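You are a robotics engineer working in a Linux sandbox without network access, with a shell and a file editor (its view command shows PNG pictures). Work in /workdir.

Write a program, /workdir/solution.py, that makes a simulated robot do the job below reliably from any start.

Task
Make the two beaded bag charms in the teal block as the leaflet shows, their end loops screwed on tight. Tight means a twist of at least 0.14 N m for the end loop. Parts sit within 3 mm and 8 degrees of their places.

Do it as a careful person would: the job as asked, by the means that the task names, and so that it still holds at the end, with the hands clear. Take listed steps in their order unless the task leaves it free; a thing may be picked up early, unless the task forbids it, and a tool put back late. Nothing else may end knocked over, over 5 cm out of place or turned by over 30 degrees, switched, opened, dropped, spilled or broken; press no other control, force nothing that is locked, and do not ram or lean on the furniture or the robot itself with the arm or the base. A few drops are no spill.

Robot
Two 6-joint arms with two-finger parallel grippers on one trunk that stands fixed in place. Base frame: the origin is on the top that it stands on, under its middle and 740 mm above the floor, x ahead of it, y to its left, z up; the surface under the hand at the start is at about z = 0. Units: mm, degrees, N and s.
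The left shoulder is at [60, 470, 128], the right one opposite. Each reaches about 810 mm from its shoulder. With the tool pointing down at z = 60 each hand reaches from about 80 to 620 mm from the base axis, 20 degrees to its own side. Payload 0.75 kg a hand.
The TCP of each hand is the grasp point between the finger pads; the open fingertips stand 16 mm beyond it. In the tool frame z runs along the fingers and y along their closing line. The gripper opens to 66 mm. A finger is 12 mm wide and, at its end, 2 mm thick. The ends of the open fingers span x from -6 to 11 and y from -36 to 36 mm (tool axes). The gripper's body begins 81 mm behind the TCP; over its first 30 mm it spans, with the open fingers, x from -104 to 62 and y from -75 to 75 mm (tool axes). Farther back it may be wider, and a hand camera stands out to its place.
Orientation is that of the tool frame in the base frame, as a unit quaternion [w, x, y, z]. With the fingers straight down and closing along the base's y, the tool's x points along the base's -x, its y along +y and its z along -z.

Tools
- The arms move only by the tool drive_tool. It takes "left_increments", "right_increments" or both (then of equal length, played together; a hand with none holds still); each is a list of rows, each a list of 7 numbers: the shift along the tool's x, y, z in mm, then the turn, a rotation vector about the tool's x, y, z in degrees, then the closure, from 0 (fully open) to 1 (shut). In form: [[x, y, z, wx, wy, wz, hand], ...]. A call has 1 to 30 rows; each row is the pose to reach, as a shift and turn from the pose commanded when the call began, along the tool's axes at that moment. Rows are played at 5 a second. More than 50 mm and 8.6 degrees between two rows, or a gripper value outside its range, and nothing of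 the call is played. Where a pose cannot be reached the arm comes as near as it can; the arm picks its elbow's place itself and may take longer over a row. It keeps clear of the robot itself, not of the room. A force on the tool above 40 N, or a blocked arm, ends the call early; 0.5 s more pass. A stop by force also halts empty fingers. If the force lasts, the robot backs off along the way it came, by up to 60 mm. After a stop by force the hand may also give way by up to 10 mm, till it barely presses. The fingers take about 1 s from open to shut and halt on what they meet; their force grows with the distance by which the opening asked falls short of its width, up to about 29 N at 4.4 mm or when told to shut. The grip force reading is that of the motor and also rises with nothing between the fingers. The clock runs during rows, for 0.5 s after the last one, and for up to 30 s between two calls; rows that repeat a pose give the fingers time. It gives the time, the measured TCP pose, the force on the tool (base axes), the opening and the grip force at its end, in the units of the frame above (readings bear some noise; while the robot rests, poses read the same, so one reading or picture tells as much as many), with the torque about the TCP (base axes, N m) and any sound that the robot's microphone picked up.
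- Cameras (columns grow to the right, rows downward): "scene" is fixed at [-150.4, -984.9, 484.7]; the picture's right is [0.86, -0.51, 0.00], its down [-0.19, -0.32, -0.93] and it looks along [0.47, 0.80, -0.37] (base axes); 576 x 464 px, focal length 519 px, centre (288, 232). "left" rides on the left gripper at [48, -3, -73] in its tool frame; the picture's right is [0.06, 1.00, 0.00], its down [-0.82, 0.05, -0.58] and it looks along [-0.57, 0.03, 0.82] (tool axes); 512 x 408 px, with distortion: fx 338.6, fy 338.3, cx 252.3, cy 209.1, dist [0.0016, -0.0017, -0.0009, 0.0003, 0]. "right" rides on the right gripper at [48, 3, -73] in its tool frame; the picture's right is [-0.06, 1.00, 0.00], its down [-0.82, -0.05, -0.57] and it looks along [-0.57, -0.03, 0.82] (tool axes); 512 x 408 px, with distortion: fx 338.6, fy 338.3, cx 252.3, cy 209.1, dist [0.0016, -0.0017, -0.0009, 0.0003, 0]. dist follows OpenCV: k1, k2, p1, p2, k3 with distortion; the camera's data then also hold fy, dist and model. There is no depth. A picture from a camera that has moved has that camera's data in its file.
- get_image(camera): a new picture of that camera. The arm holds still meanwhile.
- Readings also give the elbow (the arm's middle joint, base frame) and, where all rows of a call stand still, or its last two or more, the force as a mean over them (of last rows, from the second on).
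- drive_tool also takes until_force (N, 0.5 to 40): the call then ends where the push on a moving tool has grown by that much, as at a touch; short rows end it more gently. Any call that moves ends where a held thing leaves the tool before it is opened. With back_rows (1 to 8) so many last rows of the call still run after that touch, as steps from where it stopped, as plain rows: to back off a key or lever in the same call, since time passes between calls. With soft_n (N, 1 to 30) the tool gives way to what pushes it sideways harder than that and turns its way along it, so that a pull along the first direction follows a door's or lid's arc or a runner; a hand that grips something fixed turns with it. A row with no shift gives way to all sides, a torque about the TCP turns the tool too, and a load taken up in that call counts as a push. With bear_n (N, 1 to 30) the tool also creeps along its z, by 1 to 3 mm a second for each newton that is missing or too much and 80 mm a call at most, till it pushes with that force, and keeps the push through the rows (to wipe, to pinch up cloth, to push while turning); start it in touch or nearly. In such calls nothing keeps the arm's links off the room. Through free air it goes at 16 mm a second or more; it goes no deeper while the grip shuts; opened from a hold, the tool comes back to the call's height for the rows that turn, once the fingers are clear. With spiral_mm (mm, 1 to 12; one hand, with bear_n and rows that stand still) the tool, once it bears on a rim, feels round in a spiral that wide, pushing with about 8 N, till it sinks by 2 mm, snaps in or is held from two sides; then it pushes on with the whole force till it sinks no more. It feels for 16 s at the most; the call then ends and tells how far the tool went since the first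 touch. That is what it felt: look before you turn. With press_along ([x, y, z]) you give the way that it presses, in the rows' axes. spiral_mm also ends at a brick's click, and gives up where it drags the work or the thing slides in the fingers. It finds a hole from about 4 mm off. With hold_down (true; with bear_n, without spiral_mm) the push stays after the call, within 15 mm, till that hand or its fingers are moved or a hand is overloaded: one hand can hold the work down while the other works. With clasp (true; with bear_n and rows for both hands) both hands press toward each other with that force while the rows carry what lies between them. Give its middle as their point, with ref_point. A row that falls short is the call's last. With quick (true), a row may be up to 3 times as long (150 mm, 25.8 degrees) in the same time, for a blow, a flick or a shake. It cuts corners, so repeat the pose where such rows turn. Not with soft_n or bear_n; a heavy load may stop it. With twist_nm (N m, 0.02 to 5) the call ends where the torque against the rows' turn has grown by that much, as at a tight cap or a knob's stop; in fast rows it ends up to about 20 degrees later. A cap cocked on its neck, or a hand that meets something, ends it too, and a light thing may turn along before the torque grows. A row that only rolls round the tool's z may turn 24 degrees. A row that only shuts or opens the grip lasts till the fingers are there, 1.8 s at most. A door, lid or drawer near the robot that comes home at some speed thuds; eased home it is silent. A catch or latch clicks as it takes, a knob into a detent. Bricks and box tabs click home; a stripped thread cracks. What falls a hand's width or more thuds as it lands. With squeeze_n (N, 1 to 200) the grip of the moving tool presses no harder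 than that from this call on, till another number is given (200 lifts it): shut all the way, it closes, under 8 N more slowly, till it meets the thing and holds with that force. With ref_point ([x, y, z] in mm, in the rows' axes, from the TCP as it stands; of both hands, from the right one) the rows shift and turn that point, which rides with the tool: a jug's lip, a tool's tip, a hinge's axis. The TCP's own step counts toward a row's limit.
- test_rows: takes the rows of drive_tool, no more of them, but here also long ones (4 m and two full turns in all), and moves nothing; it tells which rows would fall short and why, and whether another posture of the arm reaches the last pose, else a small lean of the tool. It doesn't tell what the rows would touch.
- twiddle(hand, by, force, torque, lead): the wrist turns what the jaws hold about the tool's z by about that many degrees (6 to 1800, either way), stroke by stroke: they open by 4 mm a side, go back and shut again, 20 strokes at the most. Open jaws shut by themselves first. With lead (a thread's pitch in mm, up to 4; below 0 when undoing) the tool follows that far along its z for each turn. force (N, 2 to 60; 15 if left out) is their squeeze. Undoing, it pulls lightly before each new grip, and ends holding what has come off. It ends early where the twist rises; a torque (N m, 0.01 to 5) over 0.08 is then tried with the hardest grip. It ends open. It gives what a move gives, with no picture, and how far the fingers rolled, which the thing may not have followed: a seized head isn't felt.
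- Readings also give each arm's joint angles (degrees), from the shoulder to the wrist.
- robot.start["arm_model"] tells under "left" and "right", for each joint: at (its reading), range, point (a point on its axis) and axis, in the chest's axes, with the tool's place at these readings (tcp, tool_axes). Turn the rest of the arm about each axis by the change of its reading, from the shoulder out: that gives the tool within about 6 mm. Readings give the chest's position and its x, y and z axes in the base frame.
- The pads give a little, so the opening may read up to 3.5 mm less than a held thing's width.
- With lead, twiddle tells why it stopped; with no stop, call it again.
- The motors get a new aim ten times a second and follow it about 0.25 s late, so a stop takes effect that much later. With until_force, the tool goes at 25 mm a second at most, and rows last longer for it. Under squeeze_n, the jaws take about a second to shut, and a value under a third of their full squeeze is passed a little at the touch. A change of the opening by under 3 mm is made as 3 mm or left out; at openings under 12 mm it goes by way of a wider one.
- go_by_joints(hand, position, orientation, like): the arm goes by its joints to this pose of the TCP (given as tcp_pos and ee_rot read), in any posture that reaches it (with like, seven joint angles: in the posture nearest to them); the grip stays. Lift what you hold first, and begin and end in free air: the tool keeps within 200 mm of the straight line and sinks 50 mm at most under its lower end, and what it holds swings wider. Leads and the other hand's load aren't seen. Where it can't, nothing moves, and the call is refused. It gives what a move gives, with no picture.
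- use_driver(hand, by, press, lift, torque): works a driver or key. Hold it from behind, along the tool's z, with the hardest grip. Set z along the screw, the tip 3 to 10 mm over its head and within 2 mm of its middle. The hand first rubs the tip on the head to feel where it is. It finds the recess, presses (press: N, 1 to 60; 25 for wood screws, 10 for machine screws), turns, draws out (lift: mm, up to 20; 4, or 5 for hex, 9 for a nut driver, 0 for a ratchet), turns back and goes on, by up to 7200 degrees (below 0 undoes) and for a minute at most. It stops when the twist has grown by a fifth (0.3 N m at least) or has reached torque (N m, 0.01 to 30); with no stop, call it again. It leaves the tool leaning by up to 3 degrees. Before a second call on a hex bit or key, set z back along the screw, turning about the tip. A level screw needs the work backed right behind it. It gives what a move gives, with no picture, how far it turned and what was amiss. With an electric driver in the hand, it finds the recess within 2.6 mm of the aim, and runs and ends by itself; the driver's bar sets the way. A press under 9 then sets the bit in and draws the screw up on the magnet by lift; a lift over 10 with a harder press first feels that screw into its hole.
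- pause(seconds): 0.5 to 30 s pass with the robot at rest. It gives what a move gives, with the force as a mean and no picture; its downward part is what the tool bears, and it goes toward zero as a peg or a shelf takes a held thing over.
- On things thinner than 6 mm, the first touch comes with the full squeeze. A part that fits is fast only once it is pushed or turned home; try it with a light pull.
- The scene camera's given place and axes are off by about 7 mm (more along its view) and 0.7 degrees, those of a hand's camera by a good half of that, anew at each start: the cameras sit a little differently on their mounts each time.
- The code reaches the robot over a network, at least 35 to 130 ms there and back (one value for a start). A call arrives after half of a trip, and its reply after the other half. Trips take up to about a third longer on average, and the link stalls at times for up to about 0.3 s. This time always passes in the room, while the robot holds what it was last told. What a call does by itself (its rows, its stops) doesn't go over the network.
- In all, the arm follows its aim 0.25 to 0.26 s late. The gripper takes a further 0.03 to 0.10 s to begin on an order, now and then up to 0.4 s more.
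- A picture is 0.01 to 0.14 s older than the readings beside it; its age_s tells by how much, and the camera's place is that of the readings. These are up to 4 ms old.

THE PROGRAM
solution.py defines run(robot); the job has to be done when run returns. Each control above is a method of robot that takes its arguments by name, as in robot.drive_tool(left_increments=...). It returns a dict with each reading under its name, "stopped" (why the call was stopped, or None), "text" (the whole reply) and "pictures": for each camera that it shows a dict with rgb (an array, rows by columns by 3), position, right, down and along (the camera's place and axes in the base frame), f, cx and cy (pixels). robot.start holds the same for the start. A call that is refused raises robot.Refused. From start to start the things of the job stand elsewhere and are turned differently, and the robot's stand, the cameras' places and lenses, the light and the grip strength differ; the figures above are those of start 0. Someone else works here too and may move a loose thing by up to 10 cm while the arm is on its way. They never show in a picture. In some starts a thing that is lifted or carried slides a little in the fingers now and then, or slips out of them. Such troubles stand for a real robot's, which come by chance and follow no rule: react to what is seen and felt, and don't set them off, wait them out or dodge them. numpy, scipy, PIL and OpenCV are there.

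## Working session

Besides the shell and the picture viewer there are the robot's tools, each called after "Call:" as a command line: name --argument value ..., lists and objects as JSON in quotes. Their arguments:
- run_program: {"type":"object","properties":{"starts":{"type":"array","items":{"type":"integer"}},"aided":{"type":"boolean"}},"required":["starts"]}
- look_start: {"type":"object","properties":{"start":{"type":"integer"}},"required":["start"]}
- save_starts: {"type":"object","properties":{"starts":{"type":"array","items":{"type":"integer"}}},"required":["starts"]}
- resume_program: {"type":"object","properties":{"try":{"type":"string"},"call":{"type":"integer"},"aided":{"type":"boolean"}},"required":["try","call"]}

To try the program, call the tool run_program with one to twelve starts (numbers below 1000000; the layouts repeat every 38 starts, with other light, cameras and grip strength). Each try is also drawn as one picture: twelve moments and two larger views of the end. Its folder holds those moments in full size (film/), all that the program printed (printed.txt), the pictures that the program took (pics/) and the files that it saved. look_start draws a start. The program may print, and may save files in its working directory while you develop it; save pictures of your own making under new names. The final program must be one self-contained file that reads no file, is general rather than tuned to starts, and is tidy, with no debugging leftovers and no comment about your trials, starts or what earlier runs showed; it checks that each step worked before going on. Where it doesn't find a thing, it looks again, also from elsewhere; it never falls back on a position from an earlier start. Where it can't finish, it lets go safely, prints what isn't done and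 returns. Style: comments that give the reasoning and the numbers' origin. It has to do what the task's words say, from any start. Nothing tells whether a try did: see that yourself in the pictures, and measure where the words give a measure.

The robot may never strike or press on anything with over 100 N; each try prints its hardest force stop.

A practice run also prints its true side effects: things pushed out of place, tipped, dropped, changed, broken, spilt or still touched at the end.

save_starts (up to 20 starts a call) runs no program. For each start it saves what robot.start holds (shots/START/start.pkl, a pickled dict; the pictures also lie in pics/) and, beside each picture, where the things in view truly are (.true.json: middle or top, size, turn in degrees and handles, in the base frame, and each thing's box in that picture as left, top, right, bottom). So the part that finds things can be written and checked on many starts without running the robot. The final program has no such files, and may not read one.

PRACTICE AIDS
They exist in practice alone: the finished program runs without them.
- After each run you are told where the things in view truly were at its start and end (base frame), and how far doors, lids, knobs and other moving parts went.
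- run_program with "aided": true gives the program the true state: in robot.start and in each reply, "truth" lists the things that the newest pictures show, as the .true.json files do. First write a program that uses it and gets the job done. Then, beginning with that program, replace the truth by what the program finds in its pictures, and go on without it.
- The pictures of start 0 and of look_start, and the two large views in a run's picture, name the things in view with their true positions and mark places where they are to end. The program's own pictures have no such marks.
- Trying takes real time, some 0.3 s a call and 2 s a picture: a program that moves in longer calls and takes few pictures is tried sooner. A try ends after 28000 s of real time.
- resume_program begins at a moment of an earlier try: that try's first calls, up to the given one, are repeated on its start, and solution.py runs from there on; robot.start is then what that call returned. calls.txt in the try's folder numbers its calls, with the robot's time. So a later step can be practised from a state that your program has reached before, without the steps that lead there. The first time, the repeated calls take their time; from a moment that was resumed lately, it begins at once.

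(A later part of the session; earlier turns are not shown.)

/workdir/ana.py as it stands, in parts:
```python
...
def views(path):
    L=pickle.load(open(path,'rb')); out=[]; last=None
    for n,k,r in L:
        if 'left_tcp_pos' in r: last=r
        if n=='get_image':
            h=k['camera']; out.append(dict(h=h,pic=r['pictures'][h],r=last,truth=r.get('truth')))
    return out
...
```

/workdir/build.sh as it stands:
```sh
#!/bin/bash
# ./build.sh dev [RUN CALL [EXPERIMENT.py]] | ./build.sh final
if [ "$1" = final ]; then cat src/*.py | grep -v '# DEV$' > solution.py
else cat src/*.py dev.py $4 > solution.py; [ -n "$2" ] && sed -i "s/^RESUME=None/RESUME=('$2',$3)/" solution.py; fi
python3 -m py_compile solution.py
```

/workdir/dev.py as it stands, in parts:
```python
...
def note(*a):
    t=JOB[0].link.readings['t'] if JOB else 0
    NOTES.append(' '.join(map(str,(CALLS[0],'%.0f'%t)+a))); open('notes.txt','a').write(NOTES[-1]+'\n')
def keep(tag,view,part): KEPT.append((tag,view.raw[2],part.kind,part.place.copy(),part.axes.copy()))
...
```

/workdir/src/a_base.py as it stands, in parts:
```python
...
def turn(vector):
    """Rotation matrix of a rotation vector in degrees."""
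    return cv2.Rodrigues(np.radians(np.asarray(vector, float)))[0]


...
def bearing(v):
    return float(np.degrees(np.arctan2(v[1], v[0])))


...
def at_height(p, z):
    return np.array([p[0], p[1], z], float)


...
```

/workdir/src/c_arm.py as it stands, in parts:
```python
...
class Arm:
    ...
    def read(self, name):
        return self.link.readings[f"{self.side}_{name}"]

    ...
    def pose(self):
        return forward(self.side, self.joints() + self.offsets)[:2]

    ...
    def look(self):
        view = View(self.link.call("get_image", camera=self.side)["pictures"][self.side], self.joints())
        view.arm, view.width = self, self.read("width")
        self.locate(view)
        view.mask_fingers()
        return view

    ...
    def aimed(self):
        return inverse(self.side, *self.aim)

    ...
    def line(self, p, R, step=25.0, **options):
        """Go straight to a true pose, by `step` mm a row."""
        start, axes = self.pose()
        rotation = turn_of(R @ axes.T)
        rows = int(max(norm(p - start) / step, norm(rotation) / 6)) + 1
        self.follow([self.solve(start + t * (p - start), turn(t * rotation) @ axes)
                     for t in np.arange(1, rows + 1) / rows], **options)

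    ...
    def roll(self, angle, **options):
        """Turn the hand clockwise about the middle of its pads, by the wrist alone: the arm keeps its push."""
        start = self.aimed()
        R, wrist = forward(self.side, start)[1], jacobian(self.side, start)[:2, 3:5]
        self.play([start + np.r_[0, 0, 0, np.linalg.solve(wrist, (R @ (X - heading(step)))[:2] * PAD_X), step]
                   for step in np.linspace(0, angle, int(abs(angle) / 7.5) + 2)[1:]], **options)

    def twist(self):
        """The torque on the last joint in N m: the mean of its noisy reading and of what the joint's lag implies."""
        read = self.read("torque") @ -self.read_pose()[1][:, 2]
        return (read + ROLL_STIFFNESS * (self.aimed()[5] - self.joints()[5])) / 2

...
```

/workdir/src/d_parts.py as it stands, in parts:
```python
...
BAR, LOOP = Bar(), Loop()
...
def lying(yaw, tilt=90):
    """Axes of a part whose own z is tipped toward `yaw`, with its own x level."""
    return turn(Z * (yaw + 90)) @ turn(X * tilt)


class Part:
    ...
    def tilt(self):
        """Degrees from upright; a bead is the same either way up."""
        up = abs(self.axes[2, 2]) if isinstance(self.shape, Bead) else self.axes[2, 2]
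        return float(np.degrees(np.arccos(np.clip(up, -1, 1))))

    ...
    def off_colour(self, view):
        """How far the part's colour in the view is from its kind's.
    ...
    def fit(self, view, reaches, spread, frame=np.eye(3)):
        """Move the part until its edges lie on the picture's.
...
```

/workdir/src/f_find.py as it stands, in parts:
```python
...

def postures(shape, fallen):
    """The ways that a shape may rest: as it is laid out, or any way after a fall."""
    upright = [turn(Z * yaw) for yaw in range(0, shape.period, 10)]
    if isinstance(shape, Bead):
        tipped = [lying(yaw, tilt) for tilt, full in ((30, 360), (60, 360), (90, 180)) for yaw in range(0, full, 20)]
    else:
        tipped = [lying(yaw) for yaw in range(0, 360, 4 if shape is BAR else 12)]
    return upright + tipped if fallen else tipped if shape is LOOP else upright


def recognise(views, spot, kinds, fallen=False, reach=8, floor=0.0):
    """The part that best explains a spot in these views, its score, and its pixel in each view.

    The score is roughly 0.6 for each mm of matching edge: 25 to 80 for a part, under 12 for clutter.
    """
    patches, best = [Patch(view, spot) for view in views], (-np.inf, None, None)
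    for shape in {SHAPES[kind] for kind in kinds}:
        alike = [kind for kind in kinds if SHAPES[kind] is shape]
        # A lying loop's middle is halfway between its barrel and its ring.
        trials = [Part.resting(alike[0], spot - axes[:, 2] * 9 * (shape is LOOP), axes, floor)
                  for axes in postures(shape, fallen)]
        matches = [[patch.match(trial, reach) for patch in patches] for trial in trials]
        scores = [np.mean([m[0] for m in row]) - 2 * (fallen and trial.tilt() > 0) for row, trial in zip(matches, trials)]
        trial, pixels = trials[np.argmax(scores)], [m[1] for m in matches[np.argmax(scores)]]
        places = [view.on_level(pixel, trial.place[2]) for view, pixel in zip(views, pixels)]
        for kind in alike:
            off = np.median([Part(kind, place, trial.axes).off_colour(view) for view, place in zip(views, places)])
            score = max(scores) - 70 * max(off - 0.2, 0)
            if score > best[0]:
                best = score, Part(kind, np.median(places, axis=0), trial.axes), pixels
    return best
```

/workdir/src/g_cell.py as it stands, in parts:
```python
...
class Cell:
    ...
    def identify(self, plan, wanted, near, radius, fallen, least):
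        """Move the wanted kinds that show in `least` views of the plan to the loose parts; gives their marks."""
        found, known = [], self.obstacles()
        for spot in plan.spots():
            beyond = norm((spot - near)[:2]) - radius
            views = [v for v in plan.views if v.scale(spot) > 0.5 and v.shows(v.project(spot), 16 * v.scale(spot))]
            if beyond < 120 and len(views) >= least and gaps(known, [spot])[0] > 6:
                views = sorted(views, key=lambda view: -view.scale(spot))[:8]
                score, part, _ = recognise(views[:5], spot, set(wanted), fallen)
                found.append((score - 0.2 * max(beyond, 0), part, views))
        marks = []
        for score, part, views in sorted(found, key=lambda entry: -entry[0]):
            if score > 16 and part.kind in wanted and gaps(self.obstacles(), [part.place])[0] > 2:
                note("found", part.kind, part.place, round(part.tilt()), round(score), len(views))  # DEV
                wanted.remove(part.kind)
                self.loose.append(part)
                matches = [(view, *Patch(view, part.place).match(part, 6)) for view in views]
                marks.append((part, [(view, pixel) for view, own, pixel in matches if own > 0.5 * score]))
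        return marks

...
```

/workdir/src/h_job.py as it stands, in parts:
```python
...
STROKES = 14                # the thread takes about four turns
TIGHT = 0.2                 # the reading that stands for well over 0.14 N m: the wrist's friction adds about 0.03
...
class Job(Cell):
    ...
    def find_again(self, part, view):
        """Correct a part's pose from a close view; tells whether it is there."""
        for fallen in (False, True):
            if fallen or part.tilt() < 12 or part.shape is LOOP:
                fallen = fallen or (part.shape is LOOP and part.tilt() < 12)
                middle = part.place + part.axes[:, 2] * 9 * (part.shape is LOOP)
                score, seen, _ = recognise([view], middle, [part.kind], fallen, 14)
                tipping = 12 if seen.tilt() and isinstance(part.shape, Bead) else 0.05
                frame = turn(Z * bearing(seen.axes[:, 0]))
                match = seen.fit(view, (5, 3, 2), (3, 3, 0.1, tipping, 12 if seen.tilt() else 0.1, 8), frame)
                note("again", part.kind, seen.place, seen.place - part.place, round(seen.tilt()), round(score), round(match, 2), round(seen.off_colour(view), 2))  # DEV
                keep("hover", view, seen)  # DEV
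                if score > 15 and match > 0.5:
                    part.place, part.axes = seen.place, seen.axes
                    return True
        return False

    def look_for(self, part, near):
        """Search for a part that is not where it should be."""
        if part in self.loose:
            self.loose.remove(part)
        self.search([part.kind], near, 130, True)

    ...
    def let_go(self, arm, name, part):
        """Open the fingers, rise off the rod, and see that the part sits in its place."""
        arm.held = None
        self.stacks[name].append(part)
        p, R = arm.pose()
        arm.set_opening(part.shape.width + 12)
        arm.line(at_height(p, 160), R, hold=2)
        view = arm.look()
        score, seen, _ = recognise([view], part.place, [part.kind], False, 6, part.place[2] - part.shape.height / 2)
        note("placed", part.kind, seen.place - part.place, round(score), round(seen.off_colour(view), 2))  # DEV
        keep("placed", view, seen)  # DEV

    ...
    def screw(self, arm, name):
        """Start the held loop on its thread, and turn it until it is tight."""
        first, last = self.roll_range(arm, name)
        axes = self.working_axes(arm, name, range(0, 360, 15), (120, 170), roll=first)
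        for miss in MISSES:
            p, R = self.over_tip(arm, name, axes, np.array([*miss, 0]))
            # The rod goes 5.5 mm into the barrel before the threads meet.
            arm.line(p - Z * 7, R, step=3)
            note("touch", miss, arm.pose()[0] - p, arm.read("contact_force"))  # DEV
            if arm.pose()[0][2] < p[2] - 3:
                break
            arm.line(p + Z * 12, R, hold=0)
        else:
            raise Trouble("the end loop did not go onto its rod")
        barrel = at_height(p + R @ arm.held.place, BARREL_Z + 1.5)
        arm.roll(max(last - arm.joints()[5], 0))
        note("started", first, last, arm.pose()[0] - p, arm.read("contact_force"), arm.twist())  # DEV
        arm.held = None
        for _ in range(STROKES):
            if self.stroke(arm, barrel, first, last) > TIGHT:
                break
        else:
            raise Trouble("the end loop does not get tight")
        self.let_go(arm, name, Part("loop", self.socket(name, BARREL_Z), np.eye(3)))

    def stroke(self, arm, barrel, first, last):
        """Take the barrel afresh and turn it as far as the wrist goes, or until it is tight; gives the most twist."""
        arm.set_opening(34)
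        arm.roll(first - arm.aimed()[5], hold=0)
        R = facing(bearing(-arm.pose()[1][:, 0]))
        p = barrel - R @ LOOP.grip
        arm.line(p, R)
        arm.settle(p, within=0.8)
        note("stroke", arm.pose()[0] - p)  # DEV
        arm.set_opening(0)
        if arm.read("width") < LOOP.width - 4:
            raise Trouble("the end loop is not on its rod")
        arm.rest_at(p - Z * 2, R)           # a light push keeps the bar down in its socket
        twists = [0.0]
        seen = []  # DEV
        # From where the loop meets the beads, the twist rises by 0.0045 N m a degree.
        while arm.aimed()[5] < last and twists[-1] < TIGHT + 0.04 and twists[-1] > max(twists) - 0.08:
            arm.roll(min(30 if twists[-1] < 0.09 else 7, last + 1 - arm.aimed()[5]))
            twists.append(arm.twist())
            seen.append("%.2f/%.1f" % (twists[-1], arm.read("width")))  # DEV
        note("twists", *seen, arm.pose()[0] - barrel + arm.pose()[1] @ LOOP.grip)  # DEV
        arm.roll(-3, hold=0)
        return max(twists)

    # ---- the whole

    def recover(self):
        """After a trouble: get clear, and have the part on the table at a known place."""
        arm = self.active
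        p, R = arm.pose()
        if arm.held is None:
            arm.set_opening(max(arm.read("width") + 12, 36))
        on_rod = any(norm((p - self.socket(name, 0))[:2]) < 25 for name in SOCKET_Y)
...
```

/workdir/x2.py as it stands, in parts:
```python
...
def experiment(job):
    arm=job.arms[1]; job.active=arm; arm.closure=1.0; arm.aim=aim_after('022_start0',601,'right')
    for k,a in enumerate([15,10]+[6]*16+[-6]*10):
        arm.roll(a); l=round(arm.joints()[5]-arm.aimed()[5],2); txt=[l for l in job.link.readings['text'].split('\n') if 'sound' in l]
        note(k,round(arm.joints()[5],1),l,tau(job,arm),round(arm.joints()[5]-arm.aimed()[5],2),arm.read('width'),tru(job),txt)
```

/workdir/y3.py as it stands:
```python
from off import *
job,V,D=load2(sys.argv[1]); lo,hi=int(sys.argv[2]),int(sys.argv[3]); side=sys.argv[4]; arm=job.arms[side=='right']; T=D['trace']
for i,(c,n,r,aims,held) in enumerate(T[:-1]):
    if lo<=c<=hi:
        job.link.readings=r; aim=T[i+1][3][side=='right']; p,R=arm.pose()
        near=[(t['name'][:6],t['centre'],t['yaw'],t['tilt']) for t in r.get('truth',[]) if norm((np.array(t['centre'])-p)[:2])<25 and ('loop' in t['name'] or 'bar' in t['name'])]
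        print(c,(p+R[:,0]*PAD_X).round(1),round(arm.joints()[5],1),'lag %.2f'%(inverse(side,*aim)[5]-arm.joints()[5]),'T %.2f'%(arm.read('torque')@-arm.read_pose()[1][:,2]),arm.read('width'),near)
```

View /workdir/tmp/k.png

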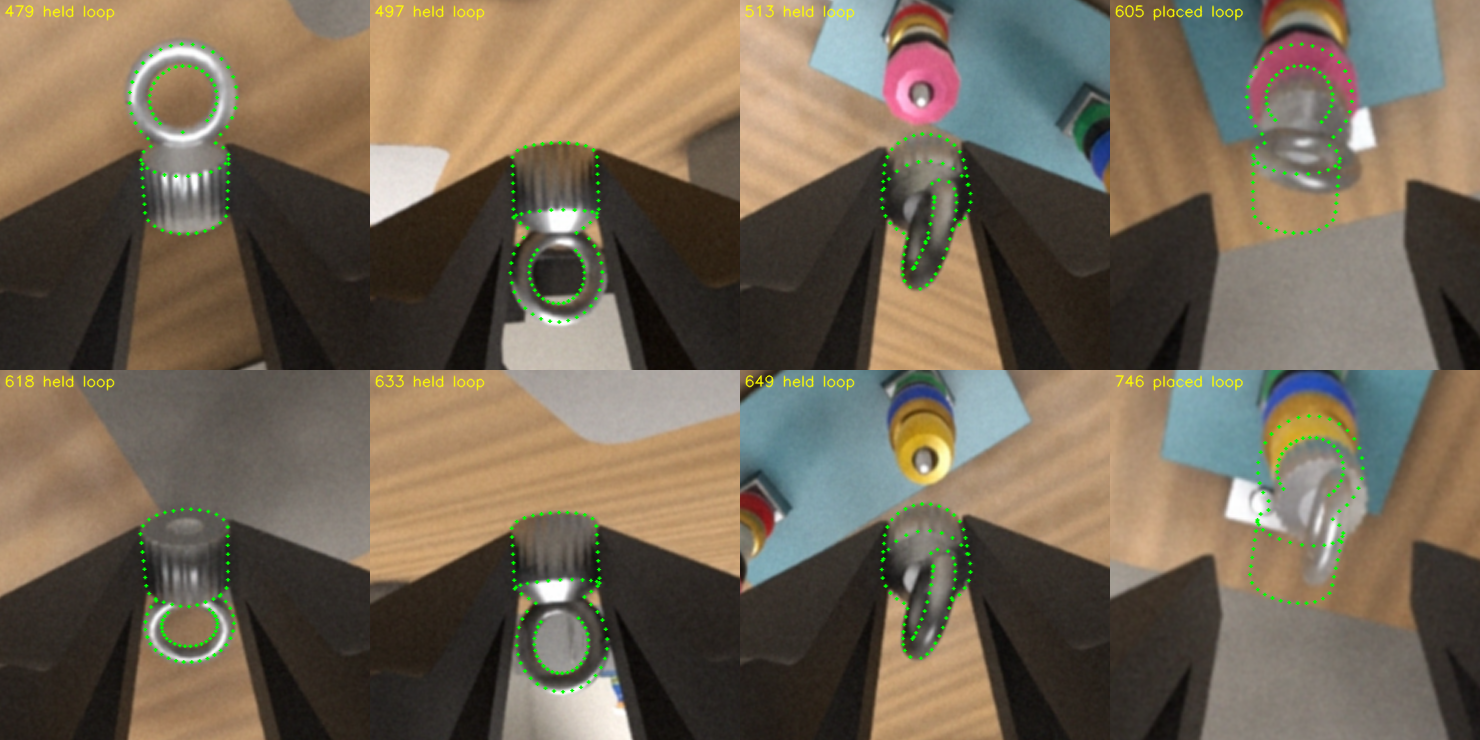

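```bash
cd /workdir; python3 - <<'E'
def sub(f,a,b,n=1):
    s=open(f).read(); assert s.count(a)>=1,(f,a); open(f,'w').write(s.replace(a,b) if n==0 else s.replace(a,b,n))
s=open('src/f_find.py').read()
a=s.index('def postures('); b=s.index('def recognise(')
s=s[:a]+'''def upright(shape):
    return [turn(Z * yaw) for yaw in range(0, shape.period, 10)]


def tipped(shape):
    if isinstance(shape, Bead):
        return [lying(yaw, tilt) for tilt, full in ((30, 360), (60, 360), (90, 180)) for yaw in range(0, full, 20)]
    return [lying(yaw) for yaw in range(0, 360, 4 if shape is BAR else 12)]


def laid_out(shape):
    return tipped(shape) if shape is LOOP else upright(shape)


def any_way(shape):
    return upright(shape) + tipped(shape)


'''+s[b:]
s=s.replace('def recognise(views, spot, kinds, fallen=False, reach=8, floor=0.0):','def recognise(views, spot, kinds, postures, reach=8, floor=0.0):')
s=s.replace('for axes in postures(shape, fallen)]','for axes in postures(shape)]')
s=s.replace('''        scores = [np.mean([m[0] for m in row]) - 2 * (fallen and trial.tilt() > 0) for row, trial in zip(matches, trials)]''','''        scores = [np.mean([m[0] for m in row]) - 2 * (postures is any_way and trial.tilt() > 0)
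                  for row, trial in zip(matches, trials)]''')
open('src/f_find.py','w').write(s)
sub('src/g_cell.py','recognise(views[:5], spot, set(wanted), fallen)','recognise(views[:5], spot, set(wanted), any_way if fallen else laid_out)')
s=open('src/h_job.py').read()
a=s.index('        for fallen in (False, True):'); b=s.index('    def look_for(')
s=s[:a]+'''        middle = part.place + part.axes[:, 2] * 9 * (part.shape is LOOP)
        for postures in (upright if part.tilt() < 12 else tipped, any_way):
            score, seen, _ = recognise([view], middle, [part.kind], postures, 14)
            tipping = 12 if seen.tilt() and isinstance(part.shape, Bead) else 0.05
            frame = turn(Z * bearing(seen.axes[:, 0]))
            match = seen.fit(view, (5, 3, 2), (3, 3, 0.1, tipping, 12 if seen.tilt() else 0.1, 8), frame)
            note("again", part.kind, seen.place, seen.place - part.place, round(seen.tilt()), round(score), round(match, 2), round(seen.off_colour(view), 2))  # DEV
            keep("hover", view, seen)  # DEV
            if score > 15 and match > 0.5:
                part.place, part.axes = seen.place, seen.axes
                return True
        return False

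'''+s[b:]
s=s.replace('''recognise([view], part.place, [part.kind], False, 6, part.place[2] - part.shape.height / 2)''','''recognise([view], part.place, [part.kind], upright, 6, part.place[2] - part.shape.height / 2)''')
s=s.replace('''        arm.line(at_height(p, 160), R, hold=2)
        view = arm.look()''','''        arm.line(at_height(p, 160 + 20 * (part.shape is LOOP)), R, hold=2)
        view = arm.look()''')
s=s.replace('''        for _ in range(STROKES):
            if self.stroke(arm, barrel, first, last) > TIGHT:
                break
''','''        twists = [0.0]
        for _ in range(STROKES):
            self.stroke(arm, barrel, first, last, twists)
            if sorted(twists)[-2] > TIGHT:
                break
''')
a=s.index('        twists = [0.0]\n        seen'); b=s.index('    # ---- the whole')
s=s[:a]+'''        seen = []  # DEV
        most = 0.0
        while arm.aimed()[5] < last and sorted([0] + twists)[-2] < TIGHT + 0.02:
            # From where the loop meets the beads, the twist rises by 0.004 N m a degree.
            arm.roll(min(30 if max(twists[-4:]) < 0.09 else 7, last + 1 - arm.aimed()[5]))
            twists.append(arm.twist())
            seen.append("%.2f/%.1f" % (twists[-1], arm.read("width")))  # DEV
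            most = max(most, twists[-1])
            if most > 0.15 and twists[-1] < most - 0.08:        # the pads have slipped round the barrel
                break
        note("twists", *seen, arm.pose()[0] - barrel + arm.pose()[1] @ LOOP.grip)  # DEV
        arm.roll(-3, hold=0)

'''+s[b:]
s=s.replace('''    def stroke(self, arm, barrel, first, last):
        """Take the barrel afresh and turn it as far as the wrist goes, or until it is tight; gives the most twist."""''','''    def stroke(self, arm, barrel, first, last, twists):
        """Take the barrel afresh and turn it as far as the wrist goes or until it is tight, noting the twists."""''')
open('src/h_job.py','w').write(s)
E
grep -n "tipped" src/h_job.py | head -20; ./build.sh dev
```

```text
47:        self.tipped = np.degrees(np.arctan2(-axis @ heading(yaw), axis[2])) if part.tilt() > 12 else 0.0
54:        for tipped in [self.tipped] + [self.tipped - 180 * np.sign(self.tipped)] * isinstance(self.part.shape, Bead):
55:            if LEANS[0] <= self.lean - tipped <= LEANS[1]:
56:                return self.lean - tipped
154:        for postures in (upright if part.tilt() < 12 else tipped, any_way):
286:        It has only half a millimetre of play, so it goes in tipped, one corner first,
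303:        tipped = turn(unit(np.cross(Z, diagonal)) * 10) @ R
306:        def tipped_at(inset, height):
307:            return mouth + diagonal * (SOCKET_HALF - inset) + Z * height - tipped @ corner
309:        arm.line(tipped_at(2.3, 12), tipped, hold=0)
310:        arm.line(tipped_at(2.3, -4), tipped, step=4)
311:        note("corner", arm.pose()[0] - tipped_at(2.3, 0))  # DEV
312:        arm.line(tipped_at(-1.8, -4.5), tipped, step=1.2)
313:        note("swept", arm.pose()[0] - tipped_at(0, 0))  # DEV
```

```bash
cd /workdir; sed -i 's/def tipped(shape)/def toppled(shape)/; s/return tipped(shape) if/return toppled(shape) if/; s/upright(shape) + tipped(shape)/upright(shape) + toppled(shape)/' src/f_find.py; sed -i 's/< 12 else tipped, any_way/< 12 else toppled, any_way/' src/h_job.py; ./build.sh dev; python3 -m pyflakes solution.py 2>&1 | head
```

```text
python3.13: No module named pyflakes
```

Call:
run_program --starts '[1,2,3,4,5,6,7,8,9,10,11,12]' --aided true

```text
start 1: the simulator could not run this start; take another

start 2: the program ran to its end; ended at 986 s after 605 calls; force stops 0; side effects: none; picture: runs/025_start2/film.png
truly, at the start (base frame, mm): charm bar middle [380.0, 0.0, 49.0], turned -91.0 degrees; round bead middle [177.0, -35.0, 9.0], turned 167.0 degrees; flat bead middle [420.0, -83.0, 5.0], turned 148.0 degrees; long bead middle [438.0, 106.0, 10.0], turned 86.0 degrees; flat bead middle [215.0, -194.0, 5.0], turned 137.0 degrees; faceted bead middle [375.0, 131.0, 8.0], turned -124.0 degrees; charm bar middle [409.0, -148.0, 49.0], turned -119.0 degrees; faceted bead middle [208.0, -244.0, 8.0], turned -40.0 degrees; flat bead middle [439.0, 189.0, 5.0], turned -99.0 degrees; round bead middle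 [78.0, 91.0, 9.0], turned 174.0 degrees; flat bead middle [438.0, -36.0, 5.0], turned -82.0 degrees; long bead middle [227.0, -105.0, 10.0], turned 76.0 degrees; end loop middle [371.0, 210.0, 8.0], turned 119.0 degrees; end loop middle [157.0, -219.0, 8.0], turned 177.0 degrees; leaflet middle [600.0, 9.0, 133.0], turned -93.0 degrees; bead pattern card middle [577.0, -367.0, 133.0], turned -96.0 degrees
truly, at the end (base frame, mm): charm bar middle [310.0, 2.0, 63.0], turned -1.0 degrees; round bead middle [310.0, 1.0, 43.0], turned 125.0 degrees; long bead middle [311.0, 2.0, 71.0], turned 74.0 degrees; faceted bead middle [310.0, 1.0, 97.0], turned -152.0 degrees; charm bar middle [310.0, -82.0, 63.0], turned -92.0 degrees; flat bead middle [310.0, 2.0, 85.0], turned -130.0 degrees; flat bead middle [311.0, 2.0, 56.0], turned 4.0 degrees; end loop middle [311.0, 2.0, 121.0], turned -6.0 degrees; end loop middle [311.0, -83.0, 121.0], turned -50.0 degrees; oval stone middle [255.0, 560.0, 8.0], turned -65.0 degrees; round stone middle [320.0, 555.0, 8.0], turned -90.0 degrees; bead pattern card middle [577.0, -367.0, 133.0], turned -96.0 degrees; handbag mirror middle [177.0, -765.0, 37.0], turned -90.0 degrees
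done 605
troubles: []

start 3: the simulator could not run this start; take another

start 4: the simulator could not run this start; take another

start 5: the program ran to its end; ended at 995 s after 582 calls; force stops 0; side effects: none; picture: runs/025_start5/film.png
truly, at the start (base frame, mm): charm bar middle [480.0, 148.0, 49.0], turned -124.0 degrees; round bead middle [237.0, 51.0, 9.0], turned -51.0 degrees; flat bead middle [452.0, -332.0, 5.0], turned -150.0 degrees; long bead middle [171.0, -16.0, 10.0], turned 167.0 degrees; flat bead middle [212.0, -112.0, 5.0], turned 15.0 degrees; faceted bead middle [545.0, 321.0, 8.0], turned 80.0 degrees; charm bar middle [303.0, -188.0, 49.0], turned -85.0 degrees; faceted bead middle [407.0, -165.0, 8.0], turned 122.0 degrees; flat bead middle [286.0, 15.0, 5.0], turned -118.0 degrees; round bead middle [337.0, 158.0, 9.0], turned 74.0 degrees; flat bead middle [234.0, -261.0, 5.0], turned 91.0 degrees; long bead middle [274.0, -244.0, 10.0], turned -12.0 degrees; end loop middle [142.0, 47.0, 8.0], turned 1.0 degrees; end loop middle [119.0, -226.0, 8.0], turned 39.0 degrees; leaflet middle [645.0, 11.0, 133.0], turned -92.0 degrees; bead pattern card middle [664.0, -325.0, 133.0], turned -90.0 degrees
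truly, at the end (base frame, mm): charm bar middle [360.0, 52.0, 63.0], turned 178.0 degrees; round bead middle [359.0, 52.0, 43.0], turned -41.0 degrees; flat bead middle [360.0, -32.0, 80.0], turned -122.0 degrees; long bead middle [360.0, 53.0, 71.0], turned -177.0 degrees; faceted bead middle [359.0, 53.0, 97.0], turned 47.0 degrees; charm bar middle [360.0, -32.0, 63.0], turned -93.0 degrees; faceted bead middle [360.0, -32.0, 41.0], turned 126.0 degrees; flat bead middle [360.0, 53.0, 85.0], turned -105.0 degrees; round bead middle [360.0, -32.0, 67.0], turned -58.0 degrees; flat bead middle [360.0, 52.0, 56.0], turned -125.0 degrees; end loop middle [359.0, 52.0, 121.0], turned 174.0 degrees; end loop middle [361.0, -32.0, 121.0], turned -45.0 degrees; round stone middle [370.0, 605.0, 8.0], turned -90.0 degrees
done 582
troubles: []

start 6: the program ran to its end; ended at 1204 s after 690 calls; force stops 0; side effects: none; picture: runs/025_start6/film.png
truly, at the start (base frame, mm): charm bar middle [195.0, 28.0, 49.0], turned -117.0 degrees; round bead middle [112.0, 121.0, 9.0], turned 72.0 degrees; flat bead middle [288.0, -385.0, 5.0], turned -93.0 degrees; long bead middle [293.0, 101.0, 10.0], turned 28.0 degrees; flat bead middle [262.0, -270.0, 5.0], turned -149.0 degrees; faceted bead middle [179.0, 278.0, 8.0], turned -68.0 degrees; charm bar middle [331.0, -213.0, 49.0], turned -72.0 degrees; faceted bead middle [187.0, -241.0, 8.0], turned -163.0 degrees; flat bead middle [117.0, 55.0, 5.0], turned -42.0 degrees; round bead middle [222.0, 216.0, 9.0], turned 133.0 degrees; flat bead middle [125.0, -313.0, 5.0], turned 0.0 degrees; long bead middle [184.0, -399.0, 10.0], turned -123.0 degrees; end loop middle [141.0, -65.0, 8.0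], turned 152.0 degrees; end loop middle [293.0, -339.0, 8.0], turned -3.0 degrees; leaflet middle [512.0, -32.0, 133.0], turned -76.0 degrees; bead pattern card middle [475.0, -376.0, 133.0], turned -91.0 degrees
truly, at the end (base frame, mm): charm bar middle [260.0, -48.0, 63.0], turned -91.0 degrees; round bead middle [260.0, -47.0, 43.0], turned 125.0 degrees; flat bead middle [260.0, -133.0, 80.0], turned -36.0 degrees; long bead middle [260.0, -48.0, 71.0], turned 137.0 degrees; flat bead middle [260.0, -132.0, 53.0], turned -130.0 degrees; faceted bead middle [260.0, -49.0, 97.0], turned -93.0 degrees; charm bar middle [260.0, -132.0, 63.0], turned -3.0 degrees; faceted bead middle [260.0, -132.0, 41.0], turned -165.0 degrees; flat bead middle [261.0, -48.0, 85.0], turned -123.0 degrees; round bead middle [260.0, -132.0, 67.0], turned -158.0 degrees; flat bead middle [260.0, -48.0, 56.0], turned 98.0 degrees; long bead middle [260.0, -133.0, 95.0], turned 22.0 degrees; end loop middle [261.0, -48.0, 121.0], turned 26.0 degrees; end loop middle [259.0, -131.0, 121.0], turned 132.0 degrees; bead pattern card middle [475.0, -376.0, 133.0], turned -91.0 degrees
done 690
troubles: ['55 119 TROUBLE the bar slipped out']

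start 7: the simulator could not run this start; take another

start 8: the program ran to its end; ended at 971 s after 590 calls; force stops 0; side effects: none; picture: runs/025_start8/film.png
truly, at the start (base frame, mm): charm bar middle [442.0, 17.0, 49.0], turned -78.0 degrees; round bead middle [468.0, 60.0, 9.0], turned -104.0 degrees; flat bead middle [391.0, -302.0, 5.0], turned 161.0 degrees; long bead middle [159.0, 153.0, 10.0], turned -2.0 degrees; flat bead middle [164.0, -183.0, 5.0], turned 5.0 degrees; faceted bead middle [439.0, -40.0, 8.0], turned 45.0 degrees; charm bar middle [420.0, -184.0, 49.0], turned -114.0 degrees; faceted bead middle [242.0, -146.0, 8.0], turned 66.0 degrees; flat bead middle [253.0, 63.0, 5.0], turned 151.0 degrees; round bead middle [380.0, 54.0, 9.0], turned -130.0 degrees; flat bead middle [251.0, -260.0, 5.0], turned -100.0 degrees; end loop middle [298.0, 138.0, 8.0], turned -16.0 degrees; end loop middle [372.0, -203.0, 8.0], turned 132.0 degrees; leaflet middle [607.0, -29.0, 133.0], turned -92.0 degrees; bead pattern card middle [564.0, -445.0, 133.0], turned -74.0 degrees
truly, at the end (base frame, mm): charm bar middle [310.0, 2.0, 63.0], turned -92.0 degrees; round bead middle [310.0, 2.0, 43.0], turned -45.0 degrees; flat bead middle [310.0, -82.0, 80.0], turned -170.0 degrees; long bead middle [310.0, 2.0, 71.0], turned 5.0 degrees; flat bead middle [310.0, -82.0, 53.0], turned -11.0 degrees; faceted bead middle [311.0, 2.0, 97.0], turned -10.0 degrees; charm bar middle [310.0, -82.0, 63.0], turned -92.0 degrees; faceted bead middle [311.0, -82.0, 41.0], turned 56.0 degrees; flat bead middle [311.0, 2.0, 85.0], turned -175.0 degrees; round bead middle [310.0, -83.0, 67.0], turned -133.0 degrees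; flat bead middle [310.0, 2.0, 56.0], turned -154.0 degrees; long bead middle [310.0, -82.0, 95.0], turned 129.0 degrees; end loop middle [311.0, 2.0, 121.0], turned 7.0 degrees; end loop middle [310.0, -83.0, 121.0], turned -92.0 degrees; round stone middle [320.0, 555.0, 8.0], turned -90.0 degrees; bead pattern card middle [564.0, -445.0, 133.0], turned -74.0 degrees
done 590
troubles: ['105 186 TROUBLE the fingers met something at the red']

start 9: the program ran to its end; ended at 974 s after 578 calls; force stops 1, the hardest at 43 N; side effects: none; picture: runs/025_start9/film.png
truly, at the start (base frame, mm): charm bar middle [159.0, 112.0, 49.0], turned -83.0 degrees; round bead middle [154.0, 232.0, 9.0], turned 156.0 degrees; flat bead middle [99.0, -35.0, 5.0], turned 32.0 degrees; long bead middle [242.0, 188.0, 10.0], turned 7.0 degrees; flat bead middle [-1.0, -96.0, 5.0], turned 19.0 degrees; faceted bead middle [311.0, 295.0, 8.0], turned -25.0 degrees; charm bar middle [255.0, -163.0, 49.0], turned -62.0 degrees; faceted bead middle [311.0, -271.0, 8.0], turned -11.0 degrees; flat bead middle [295.0, 50.0, 5.0], turned -27.0 degrees; round bead middle [360.0, -66.0, 9.0], turned 152.0 degrees; flat bead middle [279.0, -51.0, 5.0], turned 79.0 degrees; long bead middle [168.0, -100.0, 10.0], turned 50.0 degrees; end loop middle [191.0, 159.0, 8.0], turned -113.0 degrees; end loop middle [138.0, -187.0, 8.0], turned 81.0 degrees; leaflet middle [508.0, 28.0, 133.0], turned -89.0 degrees; bead pattern card middle [493.0, -314.0, 133.0], turned -84.0 degrees
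truly, at the end (base frame, mm): charm bar middle [210.0, 52.0, 63.0], turned -93.0 degrees; round bead middle [209.0, 52.0, 43.0], turned 142.0 degrees; flat bead middle [209.0, 52.0, 56.0], turned 7.0 degrees; long bead middle [210.0, 53.0, 71.0], turned -19.0 degrees; flat bead middle [210.0, -32.0, 53.0], turned -50.0 degrees; faceted bead middle [210.0, 53.0, 97.0], turned -74.0 degrees; charm bar middle [210.0, -32.0, 63.0], turned -2.0 degrees; faceted bead middle [210.0, -31.0, 41.0], turned 12.0 degrees; flat bead middle [210.0, 53.0, 85.0], turned -73.0 degrees; round bead middle [210.0, -33.0, 67.0], turned 137.0 degrees; flat bead middle [210.0, -33.0, 80.0], turned 93.0 degrees; long bead middle [210.0, -32.0, 95.0], turned -13.0 degrees; end loop middle [211.0, 52.0, 121.0], turned -15.0 degrees; end loop middle [210.0, -33.0, 121.0], turned -95.0 degrees; bead pattern card middle [493.0, -314.0, 133.0], turned -84.0 degrees; sign post middle [253.0, -733.0, 103.0], turned 90.0 degrees
done 578
troubles: ['316 477 TROUBLE stopped in row 10 (left hand): the force on the tool passed its limit at 43 N (the readings are from after the stop); the commanded pose is now the measured one']

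start 10: the program ran to its end; ended at 1100 s after 638 calls; force stops 1, the hardest at 50 N; side effects: none; picture: runs/025_start10/film.png
truly, at the start (base frame, mm): charm bar middle [160.0, 127.0, 49.0], turned -105.0 degrees; round bead middle [4.0, 118.0, 9.0], turned -59.0 degrees; flat bead middle [137.0, -114.0, 5.0], turned -42.0 degrees; long bead middle [74.0, -40.0, 10.0], turned 127.0 degrees; flat bead middle [174.0, -236.0, 5.0], turned 127.0 degrees; faceted bead middle [270.0, -171.0, 8.0], turned -24.0 degrees; charm bar middle [242.0, -219.0, 49.0], turned -80.0 degrees; faceted bead middle [84.0, -191.0, 8.0], turned 21.0 degrees; flat bead middle [119.0, -34.0, 5.0], turned -56.0 degrees; round bead middle [251.0, 167.0, 9.0], turned 14.0 degrees; flat bead middle [88.0, -260.0, 5.0], turned -9.0 degrees; long bead middle [166.0, -177.0, 10.0], turned 54.0 degrees; end loop middle [313.0, 88.0, 8.0], turned 108.0 degrees; leaflet middle [513.0, 68.0, 133.0], turned -91.0 degrees; bead pattern card middle [453.0, -358.0, 133.0], turned -128.0 degrees
truly, at the end (base frame, mm): charm bar middle [210.0, 2.0, 63.0], turned -93.0 degrees; round bead middle [209.0, 2.0, 43.0], turned 45.0 degrees; flat bead middle [209.0, 2.0, 56.0], turned -40.0 degrees; long bead middle [209.0, 2.0, 71.0], turned 52.0 degrees; faceted bead middle [209.0, 2.0, 97.0], turned -58.0 degrees; charm bar middle [254.0, -76.0, 33.0], turned -89.0 degrees; faceted bead middle [232.0, -76.0, 34.0], turned 98.0 degrees; flat bead middle [209.0, 2.0, 85.0], turned -52.0 degrees; round bead middle [258.0, -75.0, 31.0], turned 91.0 degrees; flat bead middle [298.0, -75.0, 29.0], turned 111.0 degrees; long bead middle [302.0, -87.0, 8.0], turned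 123.0 degrees; end loop middle [211.0, 2.0, 121.0], turned -9.0 degrees; end loop middle [96.0, -117.0, 6.0], turned -85.0 degrees; leaflet middle [513.0, 68.0, 133.0], turned -91.0 degrees; bead pattern card middle [453.0, -358.0, 133.0], turned -128.0 degrees; sign post middle [253.0, -783.0, 103.0], turned 90.0 degrees
FAILED GiveUp('no loop was found')
troubles: ['508 834 TROUBLE the end loop is not on its rod', '549 915 TROUBLE stopped in row 10 (right hand): the force on the tool passed its limit at 50 N (the readings are from after the stop); the commanded pose is now the measured one', '602 1009 TROUBLE the end loop is not on its rod']

start 11: the program ran to its end; ended at 951 s after 581 calls; force stops 0; side effects: none; picture: runs/025_start11/film.png
truly, at the start (base frame, mm): charm bar middle [350.0, 247.0, 49.0], turned -132.0 degrees; round bead middle [318.0, 308.0, 9.0], turned 79.0 degrees; flat bead middle [3.0, -119.0, 5.0], turned -5.0 degrees; long bead middle [205.0, 314.0, 10.0], turned 158.0 degrees; flat bead middle [345.0, 25.0, 5.0], turned -142.0 degrees; faceted bead middle [397.0, 205.0, 8.0], turned -89.0 degrees; charm bar middle [328.0, -112.0, 49.0], turned -49.0 degrees; faceted bead middle [266.0, -102.0, 8.0], turned 41.0 degrees; flat bead middle [78.0, 64.0, 5.0], turned -93.0 degrees; round bead middle [339.0, 93.0, 9.0], turned -154.0 degrees; flat bead middle [410.0, -56.0, 5.0], turned 34.0 degrees; long bead middle [387.0, 21.0, 10.0], turned 27.0 degrees; end loop middle [175.0, 140.0, 8.0], turned 174.0 degrees; end loop middle [107.0, 10.0, 8.0], turned -57.0 degrees; leaflet middle [554.0, 139.0, 133.0], turned -90.0 degrees; bead pattern card middle [496.0, -298.0, 133.0], turned -53.0 degrees
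truly, at the end (base frame, mm): charm bar middle [260.0, 102.0, 63.0], turned 178.0 degrees; round bead middle [260.0, 101.0, 43.0], turned 41.0 degrees; flat bead middle [259.0, 18.0, 80.0], turned -112.0 degrees; flat bead middle [259.0, 18.0, 53.0], turned -122.0 degrees; faceted bead middle [260.0, 103.0, 97.0], turned -119.0 degrees; charm bar middle [260.0, 18.0, 63.0], turned -2.0 degrees; faceted bead middle [260.0, 18.0, 41.0], turned 48.0 degrees; round bead middle [259.0, 18.0, 67.0], turned -156.0 degrees; long bead middle [259.0, 18.0, 95.0], turned 15.0 degrees; end loop middle [261.0, 102.0, 121.0], turned -10.0 degrees; end loop middle [259.0, 17.0, 121.0], turned -131.0 degrees; sign post middle [303.0, -683.0, 103.0], turned 90.0 degrees; bead pattern card middle [496.0, -298.0, 133.0], turned -53.0 degrees; round stone middle [270.0, 655.0, 8.0], turned -90.0 degrees; oval stone middle [205.0, 660.0, 8.0], turned -65.0 degrees; frame holder middle [265.0, -750.0, 12.0], turned -90.0 degrees
done 581
troubles: []

start 12: the program ran to its end; ended at 916 s after 559 calls; force stops 0; side effects: none; picture: runs/025_start12/film.png
truly, at the start (base frame, mm): charm bar middle [259.0, 227.0, 49.0], turned -121.0 degrees; round bead middle [351.0, 1.0, 9.0], turned -138.0 degrees; flat bead middle [375.0, -158.0, 5.0], turned -121.0 degrees; long bead middle [313.0, 126.0, 10.0], turned 137.0 degrees; flat bead middle [143.0, -48.0, 5.0], turned -79.0 degrees; faceted bead middle [320.0, 266.0, 8.0], turned 71.0 degrees; charm bar middle [364.0, -46.0, 49.0], turned -45.0 degrees; faceted bead middle [149.0, 22.0, 8.0], turned 34.0 degrees; flat bead middle [195.0, 263.0, 5.0], turned -55.0 degrees; round bead middle [145.0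, 232.0, 9.0], turned -11.0 degrees; flat bead middle [170.0, -193.0, 5.0], turned 136.0 degrees; long bead middle [309.0, -36.0, 10.0], turned 170.0 degrees; end loop middle [346.0, 200.0, 8.0], turned 104.0 degrees; end loop middle [185.0, -128.0, 8.0], turned 175.0 degrees; bead pattern card middle [454.0, -324.0, 133.0], turned -113.0 degrees; display plan card middle [529.0, -780.0, 133.0], turned -90.0 degrees
truly, at the end (base frame, mm): charm bar middle [260.0, 102.0, 63.0], turned 179.0 degrees; round bead middle [260.0, 102.0, 43.0], turned 163.0 degrees; flat bead middle [259.0, 102.0, 56.0], turned -47.0 degrees; long bead middle [259.0, 102.0, 71.0], turned 116.0 degrees; flat bead middle [261.0, 18.0, 53.0], turned -50.0 degrees; faceted bead middle [260.0, 102.0, 97.0], turned 45.0 degrees; charm bar middle [260.0, 18.0, 63.0], turned -92.0 degrees; faceted bead middle [260.0, 18.0, 41.0], turned 60.0 degrees; flat bead middle [260.0, 103.0, 85.0], turned -72.0 degrees; round bead middle [260.0, 18.0, 67.0], turned 25.0 degrees; flat bead middle [260.0, 18.0, 80.0], turned 138.0 degrees; long bead middle [260.0, 18.0, 95.0], turned 165.0 degrees; end loop middle [261.0, 102.0, 121.0], turned -8.0 degrees; end loop middle [260.0, 19.0, 121.0], turned 82.0 degrees; bead pattern card middle [454.0, -324.0, 133.0], turned -113.0 degrees; round stone middle [270.0, 655.0, 8.0], turned -90.0 degrees
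done 559
troubles: []
```

```bash
cd /workdir; ls runs | tail -14; ls runs/025_start1 runs/025_start3 2>&1 | head; awk '$1>=470' runs/025_start10/notes.txt | cut -c1-230 | sed "s/np.float64//g" | head -90
```

```text
023_start0
024_start0
025_start1
025_start10
025_start11
025_start12
025_start2
025_start3
025_start4
025_start5
025_start6
025_start7
025_start8
025_start9
runs/025_start1:
notes.txt
pics
printed.txt
solution.py

runs/025_start3:
notes.txt
pics
printed.txt
471 776 down loop [-0.7  0.6  1.1]
472 777 gripped 14.0 33.6
476 782   slid? [ 1.2 -0.1 -3.6] [ 1.  -1.3 -0.1] 0.74
476 782 held loop [ 4.4  0.  11.9] [ 1.2 -0.1 -3.6] [ 1.  -1.3 -0.1] 0.57
476 782 rod [ 1.1 -0.9  0. ] 10.6 0.82
478 785 over [ 0.4 -0.2  4.1] [ 0.4 -0.2  4.1]
479 787 touch (0, 0) [ 0.6  1.7 -2.7] [0.8, 2.3, 14.3]
483 791   slid? [-0.2  0.1  0.3] [-0.5 -0.2  0.2] 0.72
483 791 held loop [ 5.6 -0.1  8.3] [-0.1 -0.   0. ] [-0.2 -0.2  0.1] 0.74
483 791 rod [-2.  -2.7 -0. ] -11.0 0.27
489 798 over [0.9 1.6 7.6] [ 0.5 -0.   7.7]
490 800 touch (1.3, 0) [0.6 2.7 4.8] [0.3, 0.4, 20.8]
494 804   slid? [-0.6 -0.  -0.5] [ 0.4 -7.   0.6] 0.55
494 804 held loop [ 5.5 -0.1  8.4] [-0.7 -0.3 -0.1] [-0.1 -0.1 -0.1] 0.55
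494 804 rod [-3.5  1.9 -0. ] -7.3 0.21
499 810 over [-0.4  0.9  3.8] [0.1 0.1 3.9]
500 812 touch (-1.3, 0) [ 0.3  1.1 -7.3] [-0.4, 0.8, 2.1]
502 820 started -135 135 [ 4.  -5.4 -9.9] [-0.5, 1.3, 0.4] 0.0483573864986621
507 832 stroke [-0.3  0.1 -0.5]
508 834 TROUBLE the end loop is not on its rod
518 852 found loop [142.8 -79.5   8. ] 90 29 2
518 852 fetch loop right left [142.8 -79.5   8. ] -24 25 11.9 [ 113.7 -123.2   21.3]
522 866 again loop [153.9 -81.8   8. ] [11.1 -2.3 -0. ] 90 28 0.54 0.12
525 870 down loop [1.4 1.  0.3]
526 872 gripped 14.0 33.1
529 875   slid? [0.1 0.2 2. ] [-0.5 11.4  4.3] 0.36
529 875 held loop [ 5.1  0.  12.7] [0.1 0.2 2. ] [-0.5 11.4  4.3] 0.22
531 878 set down [ 0.6  0.7 -3. ]
533 881 fetch loop right right [ 114.7 -123.1    8. ] 122 0 6.4 [ 111.6 -126.3   21. ]
537 894 again loop [ 107. -111.    8.] [-7.7 12.2 -0. ] 91 47 0.87 0.1
537 894 fetch loop right right [ 107. -111.    8.] -55 -40 9.5 [ 107.7 -127.8   17. ]
542 904 again loop [ 104.8 -109.7    8. ] [-2.2  1.2  0. ] 91 51 0.82 0.09
545 908 down loop [0.8 0.1 0.1]
546 909 gripped 14.4 32.9
549 915 TROUBLE stopped in row 10 (right hand): the force on the tool passed its limit at 50 N (the readings are from after the stop); the commanded pose is now the measured one
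553 924   slid? [ 0.7  0.  -0.4] [ 0.4 22.6  1.7] 0.7
553 924 held loop [ 3.4  0.  13. ] [ 0.7  0.  -0.4] [ 0.4 22.6  1.7] 0.52
555 927 set down [ 0.3  1.  -0.6]
557 929 fetch loop right right [  65.3 -174.     8. ] 178 -40 8.7 [ 107.9 -127.7   17.2]
561 934 again loop [  65.  -173.5    8. ] [-0.3  0.5  0.1] 90 57 0.68 0.11
564 939 down loop [-0.1 -0.   0.5]
565 940 gripped 14.4 33.1
571 952   slid? [ 1.5 -0.1 -1.7] [ 0.9 20.3  2.3] 0.66
571 952 held loop [ 2.7  0.  13. ] [-0.6 -0.1  0.4] [-0.1  1.   0.2] 0.66
573 955 set down [0.  0.4 2.5]
575 957 fetch loop right right [ 115.7 -124.3    6. ] -24 0 5.7 None
579 964 again loop [ 111.6 -128.2    6. ] [-4.2 -3.8  0. ] 0 42 0.63 0.11
582 968 down loop [0.3 0.5 1.3]
583 970 gripped 14.0 33.2
588 979   slid? [ 2.   0.1 -3.3] [ 0.5 -1.3  0.1] 0.69
588 979 held loop [ 3.8  0.  11.7] [ 0.6  0.  -0.1] [0.1 0.2 1. ] 0.6
588 979 rod [-3.4  1.8 -0. ] -7.3 0.19
594 986 over [1.5 0.9 4.3] [0.1 0.1 4.7]
595 988 touch (0, 0) [-0.   0.5 -7. ] [0.0, 1.6, 2.4]
597 996 started -135 135 [  4.3  -5.9 -10.4] [-0.5, -0.9, 0.2] 0.014249708510437126
601 1007 stroke [ 0.6  0.2 -0.7]
602 1009 TROUBLE the end loop is not on its rod
638 1099 Traceback (most recent call last):
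  File "solution.py", line 1753, in run
    try: globals().get("experiment",Job.make_charms)(job); print('done',CALLS[0])
         ~~~~~~~~~~~~~~~~~~~~~~~~~~~~~~~~~~~~~~~~~~~^^^^^
  File "solution.py", line 1698, in make_charms
    self.put(kind, name)
    ~~~~~~~~^^^^^^^^^^^^
  File "solution.py", line 1737, in _put2
    STATES[CALLS[0]]=state(self); note('== PUT',kind,name); _put(self,kind,name)
                                                            ~~~~^^^^^^^^^^^^^^^^
  File "solution.py", line 1685, in put
    arm = self.fetch(kind, name)
  File "solution.py", line 1471, in fetch
    raise GiveUp(f"no {kind} was found")
<run_path>.GiveUp: no loop was found
```

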